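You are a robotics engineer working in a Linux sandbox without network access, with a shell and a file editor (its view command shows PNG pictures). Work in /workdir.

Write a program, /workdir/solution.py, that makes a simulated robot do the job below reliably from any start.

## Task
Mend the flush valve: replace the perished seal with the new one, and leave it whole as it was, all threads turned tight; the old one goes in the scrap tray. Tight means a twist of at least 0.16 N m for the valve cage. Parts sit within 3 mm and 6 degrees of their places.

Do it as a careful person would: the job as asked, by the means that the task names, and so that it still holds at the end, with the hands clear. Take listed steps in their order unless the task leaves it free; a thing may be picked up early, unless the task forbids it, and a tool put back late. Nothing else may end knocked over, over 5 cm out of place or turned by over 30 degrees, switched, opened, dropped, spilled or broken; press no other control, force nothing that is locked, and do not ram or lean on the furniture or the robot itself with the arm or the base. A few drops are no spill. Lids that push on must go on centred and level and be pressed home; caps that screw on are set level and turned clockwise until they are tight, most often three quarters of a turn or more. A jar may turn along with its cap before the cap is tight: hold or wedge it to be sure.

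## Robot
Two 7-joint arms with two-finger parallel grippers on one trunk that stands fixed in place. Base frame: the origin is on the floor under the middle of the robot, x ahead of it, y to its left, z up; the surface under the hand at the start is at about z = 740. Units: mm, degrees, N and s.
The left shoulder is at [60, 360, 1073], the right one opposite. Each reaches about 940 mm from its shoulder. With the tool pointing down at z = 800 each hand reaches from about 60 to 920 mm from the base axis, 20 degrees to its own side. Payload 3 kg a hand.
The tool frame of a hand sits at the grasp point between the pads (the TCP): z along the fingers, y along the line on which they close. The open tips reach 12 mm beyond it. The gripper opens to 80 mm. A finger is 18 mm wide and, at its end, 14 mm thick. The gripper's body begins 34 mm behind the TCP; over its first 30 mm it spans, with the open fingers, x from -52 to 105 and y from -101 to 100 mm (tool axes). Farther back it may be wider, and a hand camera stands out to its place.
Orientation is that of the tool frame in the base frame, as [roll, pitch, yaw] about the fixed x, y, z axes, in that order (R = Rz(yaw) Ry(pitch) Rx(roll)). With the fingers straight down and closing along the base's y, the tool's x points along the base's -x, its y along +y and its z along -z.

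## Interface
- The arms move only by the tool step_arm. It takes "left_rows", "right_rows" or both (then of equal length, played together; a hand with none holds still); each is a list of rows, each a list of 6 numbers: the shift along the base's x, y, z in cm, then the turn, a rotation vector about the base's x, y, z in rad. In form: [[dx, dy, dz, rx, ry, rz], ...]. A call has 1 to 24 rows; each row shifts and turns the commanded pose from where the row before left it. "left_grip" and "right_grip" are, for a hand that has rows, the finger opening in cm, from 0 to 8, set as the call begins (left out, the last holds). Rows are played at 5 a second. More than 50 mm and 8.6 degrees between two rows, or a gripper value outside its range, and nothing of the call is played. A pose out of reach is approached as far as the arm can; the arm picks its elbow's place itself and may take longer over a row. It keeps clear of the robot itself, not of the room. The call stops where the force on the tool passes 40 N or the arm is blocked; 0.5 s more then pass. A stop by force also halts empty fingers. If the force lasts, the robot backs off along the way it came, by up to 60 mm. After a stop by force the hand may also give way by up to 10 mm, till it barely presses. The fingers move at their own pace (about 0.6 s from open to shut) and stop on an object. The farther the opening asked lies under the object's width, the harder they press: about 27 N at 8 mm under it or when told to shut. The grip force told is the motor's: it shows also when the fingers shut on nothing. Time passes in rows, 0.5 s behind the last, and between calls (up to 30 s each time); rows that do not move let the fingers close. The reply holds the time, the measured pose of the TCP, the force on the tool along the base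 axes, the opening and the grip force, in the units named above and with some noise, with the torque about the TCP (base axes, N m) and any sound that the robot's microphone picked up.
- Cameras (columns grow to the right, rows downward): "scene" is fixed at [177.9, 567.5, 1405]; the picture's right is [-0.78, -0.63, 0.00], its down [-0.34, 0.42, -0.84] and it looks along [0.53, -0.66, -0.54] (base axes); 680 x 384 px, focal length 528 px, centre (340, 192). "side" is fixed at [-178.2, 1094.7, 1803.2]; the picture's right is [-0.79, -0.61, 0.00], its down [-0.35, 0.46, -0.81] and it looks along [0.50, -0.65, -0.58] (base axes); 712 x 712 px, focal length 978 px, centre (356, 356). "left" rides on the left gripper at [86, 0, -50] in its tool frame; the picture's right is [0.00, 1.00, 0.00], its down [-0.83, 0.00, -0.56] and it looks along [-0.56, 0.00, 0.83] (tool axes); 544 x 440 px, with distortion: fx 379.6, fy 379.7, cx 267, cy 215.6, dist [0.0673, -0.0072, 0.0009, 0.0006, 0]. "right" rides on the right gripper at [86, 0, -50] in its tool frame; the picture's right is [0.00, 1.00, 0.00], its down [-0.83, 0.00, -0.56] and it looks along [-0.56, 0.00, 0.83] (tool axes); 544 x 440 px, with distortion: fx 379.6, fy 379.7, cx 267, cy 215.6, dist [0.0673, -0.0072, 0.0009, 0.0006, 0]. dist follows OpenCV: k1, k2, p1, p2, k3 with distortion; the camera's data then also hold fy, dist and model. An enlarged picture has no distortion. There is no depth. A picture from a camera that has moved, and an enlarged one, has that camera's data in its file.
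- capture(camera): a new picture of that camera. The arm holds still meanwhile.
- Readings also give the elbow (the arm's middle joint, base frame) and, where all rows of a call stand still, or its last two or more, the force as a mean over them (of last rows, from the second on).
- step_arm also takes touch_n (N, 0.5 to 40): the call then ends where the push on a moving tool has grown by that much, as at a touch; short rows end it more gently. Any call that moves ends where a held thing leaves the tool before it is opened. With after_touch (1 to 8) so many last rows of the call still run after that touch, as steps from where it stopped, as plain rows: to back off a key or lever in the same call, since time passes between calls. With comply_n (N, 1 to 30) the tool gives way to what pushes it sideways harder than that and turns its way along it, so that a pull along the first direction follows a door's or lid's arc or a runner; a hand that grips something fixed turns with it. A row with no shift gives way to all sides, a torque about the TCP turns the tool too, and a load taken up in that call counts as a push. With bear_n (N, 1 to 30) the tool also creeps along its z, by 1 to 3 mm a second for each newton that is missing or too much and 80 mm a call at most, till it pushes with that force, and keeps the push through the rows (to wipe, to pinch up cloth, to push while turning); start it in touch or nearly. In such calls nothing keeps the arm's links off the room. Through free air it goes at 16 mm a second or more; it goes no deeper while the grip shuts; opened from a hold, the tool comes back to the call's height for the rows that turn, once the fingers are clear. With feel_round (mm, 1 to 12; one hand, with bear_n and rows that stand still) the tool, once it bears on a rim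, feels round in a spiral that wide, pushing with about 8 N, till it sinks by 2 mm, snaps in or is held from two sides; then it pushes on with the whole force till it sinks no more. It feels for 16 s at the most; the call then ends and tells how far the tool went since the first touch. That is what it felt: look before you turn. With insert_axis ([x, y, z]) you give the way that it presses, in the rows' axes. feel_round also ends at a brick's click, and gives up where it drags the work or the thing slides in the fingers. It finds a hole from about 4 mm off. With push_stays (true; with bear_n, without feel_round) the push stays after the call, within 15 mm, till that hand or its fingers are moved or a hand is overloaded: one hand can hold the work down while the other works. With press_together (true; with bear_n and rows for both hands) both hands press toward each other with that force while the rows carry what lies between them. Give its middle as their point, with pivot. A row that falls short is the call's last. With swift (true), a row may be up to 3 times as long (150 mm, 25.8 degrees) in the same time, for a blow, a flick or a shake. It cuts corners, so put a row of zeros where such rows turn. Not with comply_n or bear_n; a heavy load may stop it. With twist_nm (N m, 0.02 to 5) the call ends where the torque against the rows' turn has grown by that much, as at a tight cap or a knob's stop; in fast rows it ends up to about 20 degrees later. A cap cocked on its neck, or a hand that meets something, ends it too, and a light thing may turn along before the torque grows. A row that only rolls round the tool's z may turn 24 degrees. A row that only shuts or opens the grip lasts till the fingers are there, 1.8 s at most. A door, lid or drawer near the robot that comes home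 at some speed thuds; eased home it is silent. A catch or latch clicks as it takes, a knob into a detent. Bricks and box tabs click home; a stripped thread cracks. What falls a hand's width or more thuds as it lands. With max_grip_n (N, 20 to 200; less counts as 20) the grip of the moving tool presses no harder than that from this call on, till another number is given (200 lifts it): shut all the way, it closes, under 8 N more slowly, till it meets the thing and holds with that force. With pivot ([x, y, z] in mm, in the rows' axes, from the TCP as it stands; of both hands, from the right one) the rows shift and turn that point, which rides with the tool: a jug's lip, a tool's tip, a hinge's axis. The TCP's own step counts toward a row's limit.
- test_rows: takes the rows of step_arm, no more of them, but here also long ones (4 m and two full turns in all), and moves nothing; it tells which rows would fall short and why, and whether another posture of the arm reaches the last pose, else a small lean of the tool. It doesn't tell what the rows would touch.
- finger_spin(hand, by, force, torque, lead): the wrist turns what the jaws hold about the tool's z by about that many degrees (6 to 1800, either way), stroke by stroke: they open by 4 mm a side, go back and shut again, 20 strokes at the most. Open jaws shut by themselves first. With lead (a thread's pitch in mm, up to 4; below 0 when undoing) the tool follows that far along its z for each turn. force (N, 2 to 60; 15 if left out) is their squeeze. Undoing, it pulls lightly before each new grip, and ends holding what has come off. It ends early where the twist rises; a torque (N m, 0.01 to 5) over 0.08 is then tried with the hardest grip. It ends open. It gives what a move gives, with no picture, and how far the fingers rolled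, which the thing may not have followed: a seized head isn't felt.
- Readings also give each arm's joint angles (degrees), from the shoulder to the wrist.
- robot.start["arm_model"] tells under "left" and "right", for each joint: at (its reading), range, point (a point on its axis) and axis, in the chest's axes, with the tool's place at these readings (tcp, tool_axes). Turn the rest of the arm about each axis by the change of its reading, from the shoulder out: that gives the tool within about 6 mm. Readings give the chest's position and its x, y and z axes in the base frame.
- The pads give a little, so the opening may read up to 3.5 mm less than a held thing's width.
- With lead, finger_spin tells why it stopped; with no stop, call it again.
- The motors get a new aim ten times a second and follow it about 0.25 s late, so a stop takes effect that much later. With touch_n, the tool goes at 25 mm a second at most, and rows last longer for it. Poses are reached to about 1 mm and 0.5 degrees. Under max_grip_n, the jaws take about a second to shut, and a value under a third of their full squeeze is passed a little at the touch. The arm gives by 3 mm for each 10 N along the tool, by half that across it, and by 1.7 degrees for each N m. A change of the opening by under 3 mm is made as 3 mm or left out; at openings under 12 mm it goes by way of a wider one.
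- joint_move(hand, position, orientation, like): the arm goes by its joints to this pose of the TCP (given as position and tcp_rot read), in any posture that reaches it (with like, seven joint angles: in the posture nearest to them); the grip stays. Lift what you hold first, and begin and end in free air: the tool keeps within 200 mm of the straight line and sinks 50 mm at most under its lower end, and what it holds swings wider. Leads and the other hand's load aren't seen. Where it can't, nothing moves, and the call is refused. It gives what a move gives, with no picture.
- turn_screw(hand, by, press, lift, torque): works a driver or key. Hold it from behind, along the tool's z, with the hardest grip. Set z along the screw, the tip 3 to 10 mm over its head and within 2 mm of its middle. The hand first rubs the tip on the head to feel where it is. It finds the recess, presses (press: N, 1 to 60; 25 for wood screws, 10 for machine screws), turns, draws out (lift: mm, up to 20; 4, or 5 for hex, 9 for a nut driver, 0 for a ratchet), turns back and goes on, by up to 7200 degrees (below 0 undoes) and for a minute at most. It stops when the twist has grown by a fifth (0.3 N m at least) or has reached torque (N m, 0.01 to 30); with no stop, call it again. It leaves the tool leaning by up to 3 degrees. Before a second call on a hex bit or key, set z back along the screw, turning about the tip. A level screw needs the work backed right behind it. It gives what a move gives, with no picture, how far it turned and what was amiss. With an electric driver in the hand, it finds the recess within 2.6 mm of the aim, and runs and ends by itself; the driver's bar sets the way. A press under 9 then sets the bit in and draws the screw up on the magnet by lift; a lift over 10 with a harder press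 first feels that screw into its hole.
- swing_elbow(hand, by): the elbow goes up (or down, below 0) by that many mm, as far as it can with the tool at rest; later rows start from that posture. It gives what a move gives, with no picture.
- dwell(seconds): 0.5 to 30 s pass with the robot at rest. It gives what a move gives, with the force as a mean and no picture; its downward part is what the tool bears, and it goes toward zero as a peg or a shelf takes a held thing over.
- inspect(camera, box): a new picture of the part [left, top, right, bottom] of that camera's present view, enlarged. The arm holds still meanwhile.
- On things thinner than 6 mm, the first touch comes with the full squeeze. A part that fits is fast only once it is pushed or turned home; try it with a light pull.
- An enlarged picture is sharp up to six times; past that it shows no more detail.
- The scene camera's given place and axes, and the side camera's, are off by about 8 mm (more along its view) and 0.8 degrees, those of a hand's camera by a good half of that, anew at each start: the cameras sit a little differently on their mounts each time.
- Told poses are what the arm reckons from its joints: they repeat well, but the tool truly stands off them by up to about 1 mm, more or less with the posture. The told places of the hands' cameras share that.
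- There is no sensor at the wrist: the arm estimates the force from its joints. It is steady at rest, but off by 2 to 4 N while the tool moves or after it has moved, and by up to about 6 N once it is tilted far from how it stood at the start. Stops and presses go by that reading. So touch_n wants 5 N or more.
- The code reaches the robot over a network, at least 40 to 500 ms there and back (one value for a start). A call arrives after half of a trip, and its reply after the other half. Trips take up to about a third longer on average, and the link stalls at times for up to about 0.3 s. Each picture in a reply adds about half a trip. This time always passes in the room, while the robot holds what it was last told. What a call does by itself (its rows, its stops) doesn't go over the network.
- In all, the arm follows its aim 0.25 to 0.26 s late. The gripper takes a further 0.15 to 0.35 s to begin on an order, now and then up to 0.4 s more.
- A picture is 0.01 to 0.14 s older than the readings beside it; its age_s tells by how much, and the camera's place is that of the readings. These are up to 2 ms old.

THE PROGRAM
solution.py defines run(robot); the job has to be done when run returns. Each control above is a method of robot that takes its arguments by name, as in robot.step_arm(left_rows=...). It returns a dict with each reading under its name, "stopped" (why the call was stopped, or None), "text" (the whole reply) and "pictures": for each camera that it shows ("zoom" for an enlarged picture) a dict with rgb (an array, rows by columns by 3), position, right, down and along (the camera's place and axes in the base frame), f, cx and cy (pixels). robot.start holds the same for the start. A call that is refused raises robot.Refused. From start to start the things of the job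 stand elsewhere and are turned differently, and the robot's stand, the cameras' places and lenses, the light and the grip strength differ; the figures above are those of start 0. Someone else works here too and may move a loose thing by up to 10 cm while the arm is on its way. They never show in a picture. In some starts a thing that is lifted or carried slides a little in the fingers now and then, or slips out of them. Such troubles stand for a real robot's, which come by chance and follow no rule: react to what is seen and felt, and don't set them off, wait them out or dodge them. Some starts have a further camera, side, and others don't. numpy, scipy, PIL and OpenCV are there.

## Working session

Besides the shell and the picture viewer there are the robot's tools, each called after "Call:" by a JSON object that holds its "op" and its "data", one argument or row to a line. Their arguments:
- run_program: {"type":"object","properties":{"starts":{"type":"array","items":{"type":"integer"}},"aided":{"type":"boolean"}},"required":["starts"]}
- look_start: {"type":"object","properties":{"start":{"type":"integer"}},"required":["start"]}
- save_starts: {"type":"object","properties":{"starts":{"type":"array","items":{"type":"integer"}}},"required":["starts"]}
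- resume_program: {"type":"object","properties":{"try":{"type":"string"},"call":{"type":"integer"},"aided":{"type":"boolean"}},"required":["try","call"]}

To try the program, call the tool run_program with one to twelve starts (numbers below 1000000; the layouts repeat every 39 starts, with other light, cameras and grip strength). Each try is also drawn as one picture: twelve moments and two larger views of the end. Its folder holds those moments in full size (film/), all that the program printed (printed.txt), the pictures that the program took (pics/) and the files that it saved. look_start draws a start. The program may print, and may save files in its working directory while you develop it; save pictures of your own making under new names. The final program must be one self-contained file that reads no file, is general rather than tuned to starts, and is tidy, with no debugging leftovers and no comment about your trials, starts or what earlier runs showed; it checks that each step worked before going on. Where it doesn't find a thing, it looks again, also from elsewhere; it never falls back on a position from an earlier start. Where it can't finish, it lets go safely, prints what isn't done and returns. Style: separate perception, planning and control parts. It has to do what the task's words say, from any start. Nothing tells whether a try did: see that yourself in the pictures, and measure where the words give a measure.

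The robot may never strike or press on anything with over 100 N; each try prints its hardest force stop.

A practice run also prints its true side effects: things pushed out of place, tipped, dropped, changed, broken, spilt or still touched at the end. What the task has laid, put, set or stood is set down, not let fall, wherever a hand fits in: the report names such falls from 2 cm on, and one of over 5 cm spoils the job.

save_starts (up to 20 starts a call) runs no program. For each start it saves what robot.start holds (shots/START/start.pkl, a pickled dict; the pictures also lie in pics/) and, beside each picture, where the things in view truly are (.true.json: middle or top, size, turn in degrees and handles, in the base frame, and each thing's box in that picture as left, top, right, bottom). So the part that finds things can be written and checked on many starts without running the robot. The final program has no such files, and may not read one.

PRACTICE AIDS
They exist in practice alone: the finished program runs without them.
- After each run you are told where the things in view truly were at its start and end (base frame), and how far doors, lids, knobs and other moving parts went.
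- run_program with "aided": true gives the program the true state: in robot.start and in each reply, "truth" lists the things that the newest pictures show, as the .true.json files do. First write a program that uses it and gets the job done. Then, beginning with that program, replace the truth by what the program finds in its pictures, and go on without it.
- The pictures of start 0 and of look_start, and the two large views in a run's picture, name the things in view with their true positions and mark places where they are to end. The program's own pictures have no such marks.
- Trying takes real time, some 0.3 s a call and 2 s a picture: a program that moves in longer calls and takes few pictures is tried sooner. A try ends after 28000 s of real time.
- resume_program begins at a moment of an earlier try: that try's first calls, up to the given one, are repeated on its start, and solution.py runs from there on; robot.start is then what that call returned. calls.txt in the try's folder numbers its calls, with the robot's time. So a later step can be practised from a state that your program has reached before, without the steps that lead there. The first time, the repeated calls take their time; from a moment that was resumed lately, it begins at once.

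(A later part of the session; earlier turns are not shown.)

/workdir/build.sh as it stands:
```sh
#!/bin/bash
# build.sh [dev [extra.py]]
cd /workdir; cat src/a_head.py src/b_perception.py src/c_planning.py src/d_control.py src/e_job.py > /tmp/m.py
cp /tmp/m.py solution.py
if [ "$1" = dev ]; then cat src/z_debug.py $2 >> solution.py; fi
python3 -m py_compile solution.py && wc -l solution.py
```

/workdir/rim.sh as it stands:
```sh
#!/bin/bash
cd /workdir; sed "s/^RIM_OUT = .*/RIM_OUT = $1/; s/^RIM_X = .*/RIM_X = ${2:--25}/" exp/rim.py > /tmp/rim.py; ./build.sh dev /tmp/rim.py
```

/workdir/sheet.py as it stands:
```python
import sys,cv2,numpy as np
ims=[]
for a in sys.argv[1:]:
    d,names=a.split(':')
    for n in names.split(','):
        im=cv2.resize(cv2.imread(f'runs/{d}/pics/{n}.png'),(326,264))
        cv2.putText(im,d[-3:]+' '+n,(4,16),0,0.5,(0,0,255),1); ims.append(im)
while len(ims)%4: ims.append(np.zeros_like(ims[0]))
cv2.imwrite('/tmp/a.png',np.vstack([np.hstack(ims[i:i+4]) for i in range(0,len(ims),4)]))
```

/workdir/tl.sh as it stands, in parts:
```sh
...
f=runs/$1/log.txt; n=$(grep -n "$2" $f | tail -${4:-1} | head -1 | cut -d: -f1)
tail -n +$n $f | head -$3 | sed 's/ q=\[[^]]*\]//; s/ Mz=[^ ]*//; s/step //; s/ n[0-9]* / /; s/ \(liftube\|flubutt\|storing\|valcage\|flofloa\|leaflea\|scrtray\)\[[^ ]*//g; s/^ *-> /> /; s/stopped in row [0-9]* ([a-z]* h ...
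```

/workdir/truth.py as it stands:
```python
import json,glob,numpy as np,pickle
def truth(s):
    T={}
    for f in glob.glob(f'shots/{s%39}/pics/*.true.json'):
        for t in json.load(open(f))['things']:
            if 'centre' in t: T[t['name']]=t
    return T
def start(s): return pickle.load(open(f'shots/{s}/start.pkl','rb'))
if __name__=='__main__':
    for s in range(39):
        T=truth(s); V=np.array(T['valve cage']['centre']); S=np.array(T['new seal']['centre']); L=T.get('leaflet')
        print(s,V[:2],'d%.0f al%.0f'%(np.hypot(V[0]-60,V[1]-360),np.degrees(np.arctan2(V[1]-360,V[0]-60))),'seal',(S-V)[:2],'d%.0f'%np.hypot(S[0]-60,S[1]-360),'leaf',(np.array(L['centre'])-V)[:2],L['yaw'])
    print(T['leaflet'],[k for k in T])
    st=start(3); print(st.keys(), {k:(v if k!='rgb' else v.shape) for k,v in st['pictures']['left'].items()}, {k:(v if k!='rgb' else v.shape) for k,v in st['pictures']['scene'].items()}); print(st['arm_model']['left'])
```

Call:
{"op": "resume_program", "data": {
  "try": "runs/041_start498",
  "call": 192,
  "aided": true
}}

```text
start 498: the program ran to its end; ended at 508 s after 60 calls; force stops 0; side effects: none; picture: runs/046_start498/film.png
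truly, at the start (base frame, mm): new seal middle [785.0, 290.0, 744.0], turned -176.0 degrees; lift tube middle [810.0, 130.0, 856.0], turned -90.0 degrees; stop ring middle [810.0, 130.0, 874.0], turned -90.0 degrees; flush button middle [810.0, 130.0, 916.0], turned -90.0 degrees; valve cage middle [810.0, 130.0, 819.0], turned -90.0 degrees; perished seal middle [810.0, 130.0, 800.0], turned -90.0 degrees; scrap tray top [785.0, -140.0, 744.0], turned -90.0 degrees
truly, at the end (base frame, mm): new seal middle [810.0, 130.0, 800.0], turned 172.0 degrees; lift tube middle [810.0, 130.0, 856.0], turned -89.0 degrees; stop ring middle [810.0, 130.0, 874.0], turned -84.0 degrees; flush button middle [810.0, 130.0, 916.0], turned -90.0 degrees; valve cage middle [810.0, 130.0, 819.0], turned -85.0 degrees; perished seal middle [791.0, -140.0, 748.0], turned 135.0 degrees; scrap tray top [799.0, -140.0, 744.0], turned -90.0 degrees; scrap tray middle [799.0, -140.0, 752.0], turned -90.0 degrees
truly, parts that move: tool box lid turns from 0 (shut) to 105 (open) degrees: -0 at the start, -0 to -0 on the way, -0 at the end
10 fell to ([755.0, -65.0, 762.0], 42)
done
```

```bash
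cd /workdir && ./rim.sh -14 0
```

```text
1678 solution.py
```

Call:
{"op": "resume_program", "data": {
  "try": "runs/041_start498",
  "call": 192,
  "aided": true
}}

```text
start 498: the program ran to its end; ended at 478 s after 43 calls; force stops 0; side effects: none; picture: runs/047_start498/film.png
truly, at the start (base frame, mm): new seal middle [785.0, 290.0, 744.0], turned -176.0 degrees; lift tube middle [810.0, 130.0, 856.0], turned -90.0 degrees; stop ring middle [810.0, 130.0, 874.0], turned -90.0 degrees; flush button middle [810.0, 130.0, 916.0], turned -90.0 degrees; valve cage middle [810.0, 130.0, 819.0], turned -90.0 degrees; perished seal middle [810.0, 130.0, 800.0], turned -90.0 degrees; scrap tray top [785.0, -140.0, 744.0], turned -90.0 degrees
truly, at the end (base frame, mm): new seal middle [810.0, 130.0, 800.0], turned 172.0 degrees; lift tube middle [810.0, 130.0, 856.0], turned -89.0 degrees; stop ring middle [810.0, 130.0, 874.0], turned -84.0 degrees; flush button middle [810.0, 130.0, 916.0], turned -90.0 degrees; valve cage middle [810.0, 130.0, 819.0], turned -85.0 degrees; perished seal middle [780.0, -139.0, 748.0], turned 135.0 degrees; scrap tray top [776.0, -142.0, 744.0], turned -90.0 degrees; scrap tray middle [776.0, -142.0, 752.0], turned -90.0 degrees
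truly, parts that move: tool box lid turns from 0 (shut) to 105 (open) degrees: -0 at the start, -0 to -0 on the way, -0 at the end
-14 fell to ([786.0, -88.0, 763.0], 34)
done
```

```bash
cd /workdir && for r in 046 047; do echo "=== $r"; sed -n '/lift_off_rim (call/,$p' runs/${r}_start498/log.txt | sed -E 's/ q=\[[^]]*\]//; s/ Mz=[^ ]*//; s/right joints allow[^|]*\|?//; s/ (lifttube|liftube|storing|flubutt|valcage|newseal|toobox|toolid|lealeaf)[^ ]*//g' | grep -v "^\[.*capt" | cut -c1-190 | head -42; done
```

```text
=== 046
== lift_off_rim (call 34, t=457.6)
[35] 470.5 step r n6 p=[703.5,-165.1,1039.8] h=16.8 tl=10.3 F=[-0.5,1.1,0.4] w=63.7/0.0  
   -> spot_seal: None
[38] 474.3 step r n6 p=[706.4,-107.3,1039.0] h=-23.2 tl=10.2 F=[0.2,0.5,-0.9] w=63.7/0.0  
   -> spot_seal: [753. -64. 764.]
   -> plan_grip: G[753.  -64.  792.2]h88t0
[41] 480.0 step r n14 g78.0 p=[752.2,-65.1,807.0] h=87.9 tl=0.2 F=[0.2,0.6,-0.2] w=77.8/0.1  
[42] 483.2 step r n8 p=[753.3,-65.4,777.8] h=88.3 tl=0.2 F=[0.7,-0.1,0.2] w=77.8/0.0  
[43] 485.2 step r n1 g37.0 p=[753.3,-65.0,778.4] h=88.3 tl=0.1 F=[0.5,-2.7,2.4] w=39.4/5.8  perseal[753,-63,761]y-144t40 scrtray[785,-141,752]y-90t0
[44] 487.4 step r n7 p=[753.4,-64.4,817.7] h=88.3 tl=0.2 F=[2.0,0.2,-0.7] w=39.4/5.8  perseal[753,-62,800]y-144t40
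[45] 490.8 step r n12 p=[786.0,-141.0,794.6] h=0.1 tl=0.3 F=[0.3,0.7,-0.4] w=39.4/6.2  perseal[787,-140,777]y128t40
[46] 491.9 step r n1 p=[785.5,-140.9,786.5] h=-0.3 tl=0.3 F=[0.7,0.7,-1.8] w=39.4/6.4  perseal[787,-140,769]y128t40
[48] 496.0 step r n8 p=[786.7,-140.8,763.0] h=0.2 tl=0.3 F=[1.0,-0.5,0.1] w=39.4/6.1 stopped in row 8 (right hand): the force on the tool changed by as much as was asked; the commanded pose 
[49] 497.5 step r n2 p=[786.2,-140.6,762.9] h=0.2 tl=0.3 F=[1.7,0.0,-0.4] w=39.4/6.2 stopped in row 2 (right hand): the force on the tool changed by as much as was asked; the commanded pose 
[50] 498.9 step r n1 g64.0 p=[786.2,-140.7,762.8] h=0.2 tl=0.3 F=[1.5,-0.2,-0.3] w=64.3/0.2  perseal[791,-140,748]y135t0
[51] 500.3 step r n3 p=[785.0,-141.2,836.3] h=-0.3 tl=0.1 F=[0.1,0.1,-0.4] w=64.3/0.0  
   -> put_down: True
   -> lift_off_rim: True
== find_tray (call 53, t=501.6)
[54] 504.1 step r n6 p=[785.9,-141.8,1039.7] h=-0.3 tl=0.3 F=[0.2,-0.4,-0.2] w=64.3/0.1  
[55] 505.7 step r n3 p=[684.2,-160.4,1070.6] h=17.8 tl=10.0 F=[0.6,1.8,-0.7] w=64.3/0.0  
   -> spot_tray: ([ 799. -142.  740.],90.00)
   -> find_tray: 
   -> spot_seal: [ 787.2 -138.2  748.5]
=== 047
== lift_off_rim (call 19, t=437.6)
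[20] 445.4 step r n7 p=[703.6,-165.9,1039.3] h=16.8 tl=9.9 F=[1.1,0.1,0.5] w=63.7/0.1  
   -> spot_seal: [784. -88. 764.]
   -> plan_grip: G[784.  -88.  792.2]h91t0
[23] 450.2 step r n11 g78.0 p=[783.7,-87.6,807.9] h=90.6 tl=0.2 F=[0.2,0.4,0.7] w=77.8/0.0  
[24] 452.6 step r n8 p=[784.2,-88.3,777.2] h=90.4 tl=0.2 F=[2.2,1.3,0.2] w=77.8/0.0  
[25] 454.8 step r n1 g37.0 p=[784.1,-88.4,778.2] h=90.4 tl=0.1 F=[0.6,1.3,2.6] w=39.4/5.7  perseal[784,-92,763]y-140t33 scrtray[784,-142,752]y-90t0
[26] 457.0 step r n7 p=[783.5,-89.1,817.3] h=90.4 tl=0.1 F=[1.0,-0.6,-0.9] w=39.4/5.8  perseal[784,-93,801]y-140t33
[27] 460.3 step r n12 p=[786.5,-139.9,794.7] h=0.3 tl=0.1 F=[0.6,-0.5,1.2] w=39.4/5.3  perseal[782,-139,779]y130t33
[28] 461.3 step r n1 p=[785.7,-141.2,787.2] h=-0.1 tl=0.1 F=[0.4,0.2,-0.2] w=39.4/5.5  perseal[781,-140,772]y130t33
[30] 465.1 step r n8 p=[786.0,-142.1,762.0] h=-0.1 tl=0.0 F=[0.1,0.4,-0.1] w=39.4/6.1 stopped in row 8 (right hand): the force on the tool changed by as much as was asked; the commanded pose
[31] 466.3 step r n2 p=[786.5,-140.5,761.8] h=-0.0 tl=0.2 F=[-0.5,-1.5,6.6] w=39.7/6.9  perseal[780,-140,748]y135t0 scrtray[776,-142,752]y-90t0
[32] 468.3 step r n1 g64.0 p=[786.5,-140.4,761.7] h=-0.0 tl=0.0 F=[0.8,0.4,-0.2] w=64.3/0.1  perseal[780,-139,748]y135t0
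[33] 470.0 step r n4 p=[785.5,-140.7,832.9] h=-0.0 tl=0.0 F=[-0.2,-0.2,0.0] w=64.3/0.1  
[34] 471.0 step r n1 p=[785.5,-140.9,837.2] h=-0.0 tl=0.0 F=[-0.5,0.7,-0.3] w=64.3/0.0  
   -> put_down: True
   -> lift_off_rim: True
== find_tray (call 36, t=472.3)
[37] 474.8 step r n6 p=[785.7,-141.1,1039.9] h=-0.1 tl=0.1 F=[1.0,0.6,-1.8] w=64.3/0.0  
[38] 476.4 step r n3 p=[684.6,-160.2,1070.0] h=17.9 tl=10.0 F=[-0.6,0.9,0.5] w=64.3/0.0  
   -> spot_tray: ([ 777. -144.  740.],90.00)
   -> find_tray: 
   -> spot_seal: [ 776.43 -136.29  748.5 ]
```

```bash
cd /workdir && ./build.sh dev && export OMP_NUM_THREADS=1 OPENBLAS_NUM_THREADS=1 && (timeout 570 python3 mock.py 2>&1 | awk '{printf "%s %s; ", $1,$2} END{print ""}'); grep -n "events\|argv" mock.py | cut -c1-220
```

```text
1644 solution.py
0 OK; 1 OK; 2 OK; 3 OK; 4 OK; 5 OK; 6 OK; 7 OK; 8 OK; 9 OK; 10 OK; 11 OK; 12 OK; 13 OK; 14 OK; 15 OK; 16 OK; 17 OK; 18 OK; 19 OK; 20 OK; 21 OK; 22 OK; 23 OK; 24 OK; 25 OK; 26 OK; 27 OK; 28 OK; 29 OK; 30 OK; 31 OK; 32 OK; 33 OK; 34 OK; 35 OK; 36 OK; 37 OK; 38 OK; 
13:    def __init__(m,s,events=()):
14:        m.s=s; m.rng=np.random.default_rng(s); st=start(s%39); T=truth(s); m.events=list(events); m.notes=[]
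132:        for e in list(m.events):
140:            m.events.remove(e); m.note('event '+e)
174:    a=sys.argv[1:]; ev=[x for x in a if ':' in x]; ss=[int(x) for x in a if ':' not in x] or range(39)
```

```bash
cd /workdir && export OMP_NUM_THREADS=1 OPENBLAS_NUM_THREADS=1; sed -n 131,141p mock.py | cut -c1-260; for ev in "drop:old:780" "drop:new:780" "move:old:110:0:-100" "move:old:110:100:0" "move:new:110:-60:60"; do echo "## $ev"; timeout 110 python3 mock.py 0 5 7 12 18 23 34 $ev 2>&1 | cut -c1-170; done; ./build.sh; awk 'length>120' solution.py
```

```text
    def happen(m,h):
        for e in list(m.events):
            kind,k=e.split(':')[:2]; arg=[float(x) for x in e.split(':')[2:]]
            if kind=='move' and m.held[h] is None and k in m.seal and m.seal[k][2]<750 and np.linalg.norm(m.p[h]-m.seal[k])<arg[0]: m.seal[k]=m.seal[k]+[*arg[1:],0]
            elif kind=='move' and k=='tray' and m.held[h]=='old' and h=='right': m.tray=m.tray+[*arg[1:],0]
            elif kind=='askew' and m.held[h]==k and m.seal[k][2]>arg[0] and np.hypot(*(m.seal[k]-m.V)[:2])<5: m.held[h]=None; m.seal[k]=m.seal[k]+[*arg[1:],0]; m.settle(k)
            elif kind=='drop' and m.held[h]==k and m.seal[k][2]>arg[0] and (len(arg)<2 or h=='right'): m.held[h]=None; m.settle(k)
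            elif kind=='slide' and m.held[h]==k=='tube' and m.stack[2]>840: m.off[h]=m.off[h]-arg[0]*U
            else: continue
            m.events.remove(e); m.note('event '+e)
    def step_arm(m,left_rows=None,right_rows=None,left_grip=None,right_grip=None,touch_n=None,twist_nm=None,**k):
## drop:old:780
0 OK 222c 376s  event drop:old:780@86
5 OK 220c 375s  event drop:old:780@86
7 OK 220c 374s  event drop:old:780@86
12 OK 222c 378s  event drop:old:780@86
18 OK 222c 377s  event drop:old:780@86
23 OK 223c 378s  event drop:old:780@86
34 OK 222c 378s  event drop:old:780@86
## drop:new:780
0 OK 241c 389s  new fell 41@111; event drop:new:780@111
5 OK 240c 390s  new fell 41@111; event drop:new:780@111
7 OK 239c 387s  new fell 41@111; event drop:new:780@111
12 OK 241c 392s  new fell 41@111; event drop:new:780@111
18 OK 241c 391s  new fell 40@111; event drop:new:780@111
23 OK 244c 396s  new fell 40@113; event drop:new:780@113
34 OK 241c 391s  new fell 41@111; event drop:new:780@111
## move:old:110:0:-100
0 OK 206c 354s  event move:old:110:0:-100@94
5 OK 205c 354s  event move:old:110:0:-100@94
7 OK 208c 355s  event move:old:110:0:-100@94
12 OK 206c 357s  event move:old:110:0:-100@94
18 OK 209c 358s  event move:old:110:0:-100@94; left HITS cyl[-180.  -10.    4.]@105
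23 OK 208c 358s  event move:old:110:0:-100@94
34 OK 209c 358s  event move:old:110:0:-100@94; left HITS cyl[-180.   20.    4.]@105
## move:old:110:100:0
0 OK 207c 357s  event move:old:110:100:0@94
5 OK 205c 356s  event move:old:110:100:0@94
7 OK 205c 355s  event move:old:110:100:0@94
12 OK 206c 358s  event move:old:110:100:0@94
18 OK 207c 360s  event move:old:110:100:0@94
23 OK 208c 361s  event move:old:110:100:0@94
34 OK 206c 359s  event move:old:110:100:0@94
## move:new:110:-60:60
0 OK 213c 363s  event move:new:110:-60:60@98
5 OK 212c 363s  event move:new:110:-60:60@98
7 OK 212c 363s  event move:new:110:-60:60@98
12 OK 213c 366s  event move:new:110:-60:60@98
18 OK 213c 364s  event move:new:110:-60:60@98
23 OK 217c 370s  event move:new:110:-60:60@100
34 OK 213c 365s  event move:new:110:-60:60@98
1589 solution.py
```

Call:
{"op": "run_program", "data": {
  "starts": [473,508,510,511,513,515,517,522,523,526,529,532]
}}

```text
start 473: the program ran to its end; ended at 434 s after 218 calls; force stops 0; side effects: none; picture: runs/048_start473/film.png
truly, at the start (base frame, mm): new seal middle [769.0, 204.0, 744.0], turned -35.0 degrees; lift tube middle [760.0, -20.0, 856.0], turned -90.0 degrees; stop ring middle [760.0, -20.0, 874.0], turned -90.0 degrees; flush button middle [760.0, -20.0, 916.0], turned -90.0 degrees; valve cage middle [760.0, -20.0, 819.0], turned -90.0 degrees; perished seal middle [760.0, -20.0, 800.0], turned -90.0 degrees; scrap tray top [735.0, -290.0, 744.0], turned -90.0 degrees; scrap tray middle [735.0, -290.0, 752.0], turned -90.0 degrees
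truly, at the end (base frame, mm): new seal middle [760.0, -20.0, 800.0], turned -38.0 degrees; lift tube middle [759.0, -21.0, 856.0], turned -91.0 degrees; stop ring middle [760.0, -20.0, 874.0], turned -83.0 degrees; flush button middle [760.0, -21.0, 916.0], turned -91.0 degrees; valve cage middle [760.0, -20.0, 819.0], turned -88.0 degrees; perished seal middle [738.0, -290.0, 748.0], turned -122.0 degrees; scrap tray top [735.0, -290.0, 744.0], turned -90.0 degrees; scrap tray middle [735.0, -290.0, 752.0], turned -90.0 degrees
truly, parts that move: tool box lid turns from 0 (shut) to 105 (open) degrees: -0 at the start, -0 to -0 on the way, -0 at the end
Something has slipped from the right hand.
The valve is mended.

start 508: the program ran to its end; ended at 402 s after 223 calls; force stops 0; side effects: none; picture: runs/048_start508/film.png
truly, at the start (base frame, mm): new seal middle [717.0, 305.0, 744.0], turned -76.0 degrees; lift tube middle [660.0, 130.0, 856.0], turned -90.0 degrees; stop ring middle [660.0, 130.0, 874.0], turned -90.0 degrees; flush button middle [660.0, 130.0, 916.0], turned -90.0 degrees; valve cage middle [660.0, 130.0, 819.0], turned -90.0 degrees; perished seal middle [660.0, 130.0, 800.0], turned -90.0 degrees; scrap tray top [635.0, -140.0, 744.0], turned -90.0 degrees; scrap tray middle [635.0, -140.0, 752.0], turned -90.0 degrees
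truly, at the end (base frame, mm): new seal middle [660.0, 130.0, 800.0], turned -89.0 degrees; lift tube middle [661.0, 130.0, 856.0], turned -90.0 degrees; stop ring middle [660.0, 130.0, 874.0], turned -87.0 degrees; flush button middle [661.0, 129.0, 916.0], turned -89.0 degrees; valve cage middle [660.0, 130.0, 819.0], turned -87.0 degrees; perished seal middle [636.0, -141.0, 748.0], turned -118.0 degrees; scrap tray top [635.0, -140.0, 744.0], turned -90.0 degrees; scrap tray middle [635.0, -140.0, 752.0], turned -90.0 degrees
truly, parts that move: tool box lid turns from 0 (shut) to 105 (open) degrees: -0 at the start, -0 to -0 on the way, -0 at the end
The valve is mended.

start 510: the program ran to its end; ended at 411 s after 210 calls; force stops 0; side effects: none; picture: runs/048_start510/film.png
truly, at the start (base frame, mm): new seal middle [600.0, 275.0, 744.0], turned 3.0 degrees; lift tube middle [610.0, 30.0, 856.0], turned -90.0 degrees; stop ring middle [610.0, 30.0, 874.0], turned -90.0 degrees; flush button middle [610.0, 30.0, 916.0], turned -90.0 degrees; valve cage middle [610.0, 30.0, 819.0], turned -90.0 degrees; perished seal middle [610.0, 30.0, 800.0], turned -90.0 degrees; scrap tray top [585.0, -240.0, 744.0], turned -90.0 degrees; scrap tray middle [585.0, -240.0, 752.0], turned -90.0 degrees
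truly, at the end (base frame, mm): new seal middle [610.0, 30.0, 800.0], turned -8.0 degrees; lift tube middle [610.0, 30.0, 856.0], turned -90.0 degrees; stop ring middle [610.0, 30.0, 874.0], turned -86.0 degrees; flush button middle [610.0, 30.0, 916.0], turned -90.0 degrees; valve cage middle [610.0, 30.0, 819.0], turned -86.0 degrees; perished seal middle [588.0, -243.0, 748.0], turned 175.0 degrees; scrap tray top [585.0, -240.0, 744.0], turned -90.0 degrees; scrap tray middle [585.0, -240.0, 752.0], turned -90.0 degrees
truly, parts that move: tool box lid turns from 0 (shut) to 105 (open) degrees: -0 at the start, -0 to -0 on the way, -0 at the end
The valve is mended.

start 511: the program ran to its end; ended at 375 s after 209 calls; force stops 0; side effects: none; picture: runs/048_start511/film.png
truly, at the start (base frame, mm): new seal middle [589.0, 236.0, 744.0], turned -155.0 degrees; lift tube middle [660.0, 130.0, 856.0], turned -90.0 degrees; stop ring middle [660.0, 130.0, 874.0], turned -90.0 degrees; flush button middle [660.0, 130.0, 916.0], turned -90.0 degrees; valve cage middle [660.0, 130.0, 819.0], turned -90.0 degrees; perished seal middle [660.0, 130.0, 800.0], turned -90.0 degrees; scrap tray top [635.0, -140.0, 744.0], turned -90.0 degrees; scrap tray middle [635.0, -140.0, 752.0], turned -90.0 degrees
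truly, at the end (base frame, mm): new seal middle [660.0, 130.0, 800.0], turned -166.0 degrees; lift tube middle [660.0, 130.0, 856.0], turned -90.0 degrees; stop ring middle [660.0, 130.0, 874.0], turned -87.0 degrees; flush button middle [660.0, 130.0, 916.0], turned -90.0 degrees; valve cage middle [660.0, 130.0, 819.0], turned -89.0 degrees; perished seal middle [639.0, -144.0, 748.0], turned -134.0 degrees; scrap tray top [635.0, -140.0, 744.0], turned -90.0 degrees; scrap tray middle [635.0, -140.0, 752.0], turned -90.0 degrees
truly, parts that move: tool box lid turns from 0 (shut) to 105 (open) degrees: -0 at the start, -0 to -0 on the way, -0 at the end
The valve is mended.

start 513: the program ran to its end; ended at 417 s after 210 calls; force stops 0; side effects: none; picture: runs/048_start513/film.png
truly, at the start (base frame, mm): new seal middle [555.0, 166.0, 744.0], turned 82.0 degrees; lift tube middle [710.0, 80.0, 856.0], turned -90.0 degrees; stop ring middle [710.0, 80.0, 874.0], turned -90.0 degrees; flush button middle [710.0, 80.0, 916.0], turned -90.0 degrees; valve cage middle [710.0, 80.0, 819.0], turned -90.0 degrees; perished seal middle [710.0, 80.0, 800.0], turned -90.0 degrees; scrap tray top [685.0, -190.0, 744.0], turned -90.0 degrees; scrap tray middle [685.0, -190.0, 752.0], turned -90.0 degrees; leaflet middle [911.0, 233.0, 873.0], turned -96.0 degrees
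truly, at the end (base frame, mm): new seal middle [710.0, 80.0, 800.0], turned 76.0 degrees; lift tube middle [711.0, 80.0, 856.0], turned -90.0 degrees; stop ring middle [710.0, 80.0, 874.0], turned -80.0 degrees; flush button middle [710.0, 80.0, 916.0], turned -93.0 degrees; valve cage middle [710.0, 80.0, 819.0], turned -84.0 degrees; perished seal middle [686.0, -190.0, 748.0], turned -127.0 degrees; scrap tray top [685.0, -190.0, 744.0], turned -90.0 degrees; scrap tray middle [685.0, -190.0, 752.0], turned -90.0 degrees
truly, parts that move: tool box lid turns from 0 (shut) to 105 (open) degrees: -0 at the start, -0 to -0 on the way, -0 at the end
The valve is mended.

start 515: the program ran to its end; ended at 476 s after 214 calls; force stops 0; side effects: none; picture: runs/048_start515/film.png
truly, at the start (base frame, mm): new seal middle [684.0, 243.0, 744.0], turned -80.0 degrees; lift tube middle [710.0, 30.0, 856.0], turned -90.0 degrees; stop ring middle [710.0, 30.0, 874.0], turned -90.0 degrees; flush button middle [710.0, 30.0, 916.0], turned -90.0 degrees; valve cage middle [710.0, 30.0, 819.0], turned -90.0 degrees; perished seal middle [710.0, 30.0, 800.0], turned -90.0 degrees; scrap tray top [685.0, -240.0, 744.0], turned -90.0 degrees; scrap tray middle [685.0, -240.0, 752.0], turned -90.0 degrees
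truly, at the end (base frame, mm): new seal middle [710.0, 30.0, 800.0], turned -92.0 degrees; lift tube middle [710.0, 30.0, 856.0], turned -90.0 degrees; stop ring middle [710.0, 30.0, 874.0], turned -94.0 degrees; flush button middle [711.0, 30.0, 916.0], turned -91.0 degrees; valve cage middle [710.0, 30.0, 819.0], turned -94.0 degrees; perished seal middle [691.0, -238.0, 748.0], turned -123.0 degrees; scrap tray top [685.0, -240.0, 744.0], turned -90.0 degrees; scrap tray middle [685.0, -240.0, 752.0], turned -90.0 degrees
truly, parts that move: tool box lid turns from 0 (shut) to 105 (open) degrees: -0 at the start, -0 to -0 on the way, -0 at the end
The valve is mended.

start 517: the program ran to its end; ended at 391 s after 215 calls; force stops 0; side effects: none; picture: runs/048_start517/film.png
truly, at the start (base frame, mm): new seal middle [603.0, 190.0, 744.0], turned 23.0 degrees; lift tube middle [710.0, 80.0, 856.0], turned -90.0 degrees; stop ring middle [710.0, 80.0, 874.0], turned -90.0 degrees; flush button middle [710.0, 80.0, 916.0], turned -90.0 degrees; valve cage middle [710.0, 80.0, 819.0], turned -90.0 degrees; perished seal middle [710.0, 80.0, 800.0], turned -90.0 degrees; scrap tray top [685.0, -190.0, 744.0], turned -90.0 degrees; scrap tray middle [685.0, -190.0, 752.0], turned -90.0 degrees
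truly, at the end (base frame, mm): new seal middle [710.0, 80.0, 800.0], turned 19.0 degrees; lift tube middle [710.0, 80.0, 856.0], turned -87.0 degrees; stop ring middle [710.0, 80.0, 874.0], turned -87.0 degrees; flush button middle [710.0, 79.0, 916.0], turned -92.0 degrees; valve cage middle [710.0, 80.0, 819.0], turned -84.0 degrees; perished seal middle [685.0, -191.0, 748.0], turned -135.0 degrees; scrap tray top [685.0, -190.0, 744.0], turned -90.0 degrees; scrap tray middle [685.0, -190.0, 752.0], turned -90.0 degrees
truly, parts that move: tool box lid turns from 0 (shut) to 105 (open) degrees: -0 at the start, -0 to -0 on the way, -0 at the end
The valve is mended.

start 522: the program ran to its end; ended at 480 s after 222 calls; force stops 0; side effects: none; picture: runs/048_start522/film.png
truly, at the start (base frame, mm): new seal middle [745.0, 224.0, 744.0], turned 177.0 degrees; lift tube middle [760.0, 30.0, 856.0], turned -90.0 degrees; stop ring middle [760.0, 30.0, 874.0], turned -90.0 degrees; flush button middle [760.0, 30.0, 916.0], turned -90.0 degrees; valve cage middle [760.0, 30.0, 819.0], turned -90.0 degrees; perished seal middle [760.0, 30.0, 800.0], turned -90.0 degrees; scrap tray top [735.0, -240.0, 744.0], turned -90.0 degrees
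truly, at the end (base frame, mm): new seal middle [760.0, 30.0, 800.0], turned 172.0 degrees; lift tube middle [760.0, 30.0, 856.0], turned -91.0 degrees; stop ring middle [760.0, 30.0, 874.0], turned -89.0 degrees; flush button middle [760.0, 29.0, 916.0], turned -92.0 degrees; valve cage middle [760.0, 30.0, 819.0], turned -89.0 degrees; perished seal middle [737.0, -242.0, 748.0], turned -125.0 degrees; scrap tray top [735.0, -240.0, 744.0], turned -90.0 degrees; scrap tray middle [735.0, -240.0, 752.0], turned -90.0 degrees
truly, parts that move: tool box lid turns from 0 (shut) to 105 (open) degrees: -0 at the start, -0 to -0 on the way, -0 at the end
The valve is mended.

start 523: the program ran to its end; ended at 396 s after 209 calls; force stops 0; side effects: none; picture: runs/048_start523/film.png
truly, at the start (base frame, mm): new seal middle [585.0, 258.0, 744.0], turned -88.0 degrees; lift tube middle [660.0, 30.0, 856.0], turned -90.0 degrees; stop ring middle [660.0, 30.0, 874.0], turned -90.0 degrees; flush button middle [660.0, 30.0, 916.0], turned -90.0 degrees; valve cage middle [660.0, 30.0, 819.0], turned -90.0 degrees; perished seal middle [660.0, 30.0, 800.0], turned -90.0 degrees; scrap tray top [635.0, -240.0, 744.0], turned -90.0 degrees; scrap tray middle [635.0, -240.0, 752.0], turned -90.0 degrees
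truly, at the end (base frame, mm): new seal middle [660.0, 30.0, 800.0], turned -97.0 degrees; lift tube middle [660.0, 30.0, 856.0], turned -90.0 degrees; stop ring middle [660.0, 30.0, 874.0], turned -89.0 degrees; flush button middle [660.0, 30.0, 916.0], turned -90.0 degrees; valve cage middle [660.0, 30.0, 819.0], turned -90.0 degrees; perished seal middle [639.0, -242.0, 748.0], turned -134.0 degrees; scrap tray top [635.0, -240.0, 744.0], turned -90.0 degrees; scrap tray middle [635.0, -240.0, 752.0], turned -90.0 degrees
truly, parts that move: tool box lid turns from 0 (shut) to 105 (open) degrees: -0 at the start, -0 to -0 on the way, -0 at the end
The valve is mended.

start 526: the program ran to its end; ended at 478 s after 227 calls; force stops 0; side effects: none; picture: runs/048_start526/film.png
truly, at the start (base frame, mm): new seal middle [600.0, 292.0, 744.0], turned -99.0 degrees; lift tube middle [610.0, 80.0, 856.0], turned -90.0 degrees; stop ring middle [610.0, 80.0, 874.0], turned -90.0 degrees; flush button middle [610.0, 80.0, 916.0], turned -90.0 degrees; valve cage middle [610.0, 80.0, 819.0], turned -90.0 degrees; perished seal middle [610.0, 80.0, 800.0], turned -90.0 degrees; scrap tray top [585.0, -190.0, 744.0], turned -90.0 degrees; scrap tray middle [585.0, -190.0, 752.0], turned -90.0 degrees; tool box lid middle [954.0, -370.0, 907.0], turned to -0.0 degrees (shut 0.0, open 105.0)
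truly, at the end (base frame, mm): new seal middle [610.0, 80.0, 800.0], turned -107.0 degrees; lift tube middle [611.0, 80.0, 856.0], turned -89.0 degrees; stop ring middle [610.0, 80.0, 874.0], turned -88.0 degrees; flush button middle [611.0, 80.0, 916.0], turned -90.0 degrees; valve cage middle [610.0, 80.0, 819.0], turned -89.0 degrees; perished seal middle [585.0, -193.0, 748.0], turned -135.0 degrees; scrap tray top [585.0, -190.0, 744.0], turned -90.0 degrees; scrap tray middle [585.0, -190.0, 752.0], turned -90.0 degrees
truly, parts that move: tool box lid turns from 0 (shut) to 105 (open) degrees: -0 at the start, -0 to -0 on the way, -0 at the end
The valve is mended.

start 529: the program ran to its end; ended at 433 s after 216 calls; force stops 0; side effects: none; picture: runs/048_start529/film.png
truly, at the start (base frame, mm): new seal middle [627.0, 336.0, 744.0], turned 69.0 degrees; lift tube middle [610.0, 80.0, 856.0], turned -90.0 degrees; stop ring middle [610.0, 80.0, 874.0], turned -90.0 degrees; flush button middle [610.0, 80.0, 916.0], turned -90.0 degrees; valve cage middle [610.0, 80.0, 819.0], turned -90.0 degrees; perished seal middle [610.0, 80.0, 800.0], turned -90.0 degrees; scrap tray top [585.0, -190.0, 744.0], turned -90.0 degrees; scrap tray middle [585.0, -190.0, 752.0], turned -90.0 degrees
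truly, at the end (base frame, mm): new seal middle [610.0, 80.0, 800.0], turned 60.0 degrees; lift tube middle [610.0, 80.0, 856.0], turned -91.0 degrees; stop ring middle [610.0, 80.0, 874.0], turned -83.0 degrees; flush button middle [609.0, 80.0, 916.0], turned -91.0 degrees; valve cage middle [610.0, 80.0, 819.0], turned -96.0 degrees; perished seal middle [584.0, -191.0, 748.0], turned -135.0 degrees; scrap tray top [585.0, -190.0, 744.0], turned -90.0 degrees; scrap tray middle [585.0, -190.0, 752.0], turned -90.0 degrees
truly, parts that move: tool box lid turns from 0 (shut) to 105 (open) degrees: -0 at the start, -0 to -0 on the way, -0 at the end
The valve is mended.

start 532: the program ran to its end; ended at 398 s after 208 calls; force stops 0; side effects: none; picture: runs/048_start532/film.png
truly, at the start (base frame, mm): new seal middle [694.0, 196.0, 744.0], turned -143.0 degrees; lift tube middle [660.0, -20.0, 856.0], turned -90.0 degrees; stop ring middle [660.0, -20.0, 874.0], turned -90.0 degrees; flush button middle [660.0, -20.0, 916.0], turned -90.0 degrees; valve cage middle [660.0, -20.0, 819.0], turned -90.0 degrees; perished seal middle [660.0, -20.0, 800.0], turned -90.0 degrees; scrap tray top [635.0, -290.0, 744.0], turned -90.0 degrees; scrap tray middle [635.0, -290.0, 752.0], turned -90.0 degrees
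truly, at the end (base frame, mm): new seal middle [660.0, -20.0, 800.0], turned -155.0 degrees; lift tube middle [661.0, -20.0, 856.0], turned -90.0 degrees; stop ring middle [660.0, -20.0, 874.0], turned -90.0 degrees; flush button middle [661.0, -20.0, 916.0], turned -90.0 degrees; valve cage middle [660.0, -20.0, 819.0], turned -90.0 degrees; perished seal middle [638.0, -290.0, 748.0], turned -125.0 degrees; scrap tray top [635.0, -290.0, 744.0], turned -90.0 degrees; scrap tray middle [635.0, -290.0, 752.0], turned -90.0 degrees
truly, parts that move: tool box lid turns from 0 (shut) to 105 (open) degrees: -0 at the start, -0 to -0 on the way, -0 at the end
The valve is mended.
```

```bash
cd /workdir; for s in 511 473 508 522 526; do echo -n "$s "; awk '{n=$4; c=(n=="step_arm")?".":(n=="capture")?"C":(n=="dwell")?"d":(n=="joint_move")?"J":"?"; printf "%s", c} END{print ""}' runs/048_start$s/calls.txt | perl -pe 's/(\.{4,})/"(".length($1).")"/ge'; done; L(){ ls runs/048_start$1/pics/*_$2.png | xargs -n1 basename | sed 's/.png//'; }; python3 sheet.py 048_start473:$(L 473 right | tail -3 | paste -sd,) 048_start473:$(L 473 left | tail -1) 048_start508:$(L 508 left | tail -1) 048_start522:$(L 522 left | tail -1) 048_start526:$(L 526 left | tail -1) 048_start526:$(L 526 right | tail -1)
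```

```text
511 473 508 522 526 bash: perl: command not found
bash: perl: command not found
bash: perl: command not found
bash: perl: command not found
bash: perl: command not found
```

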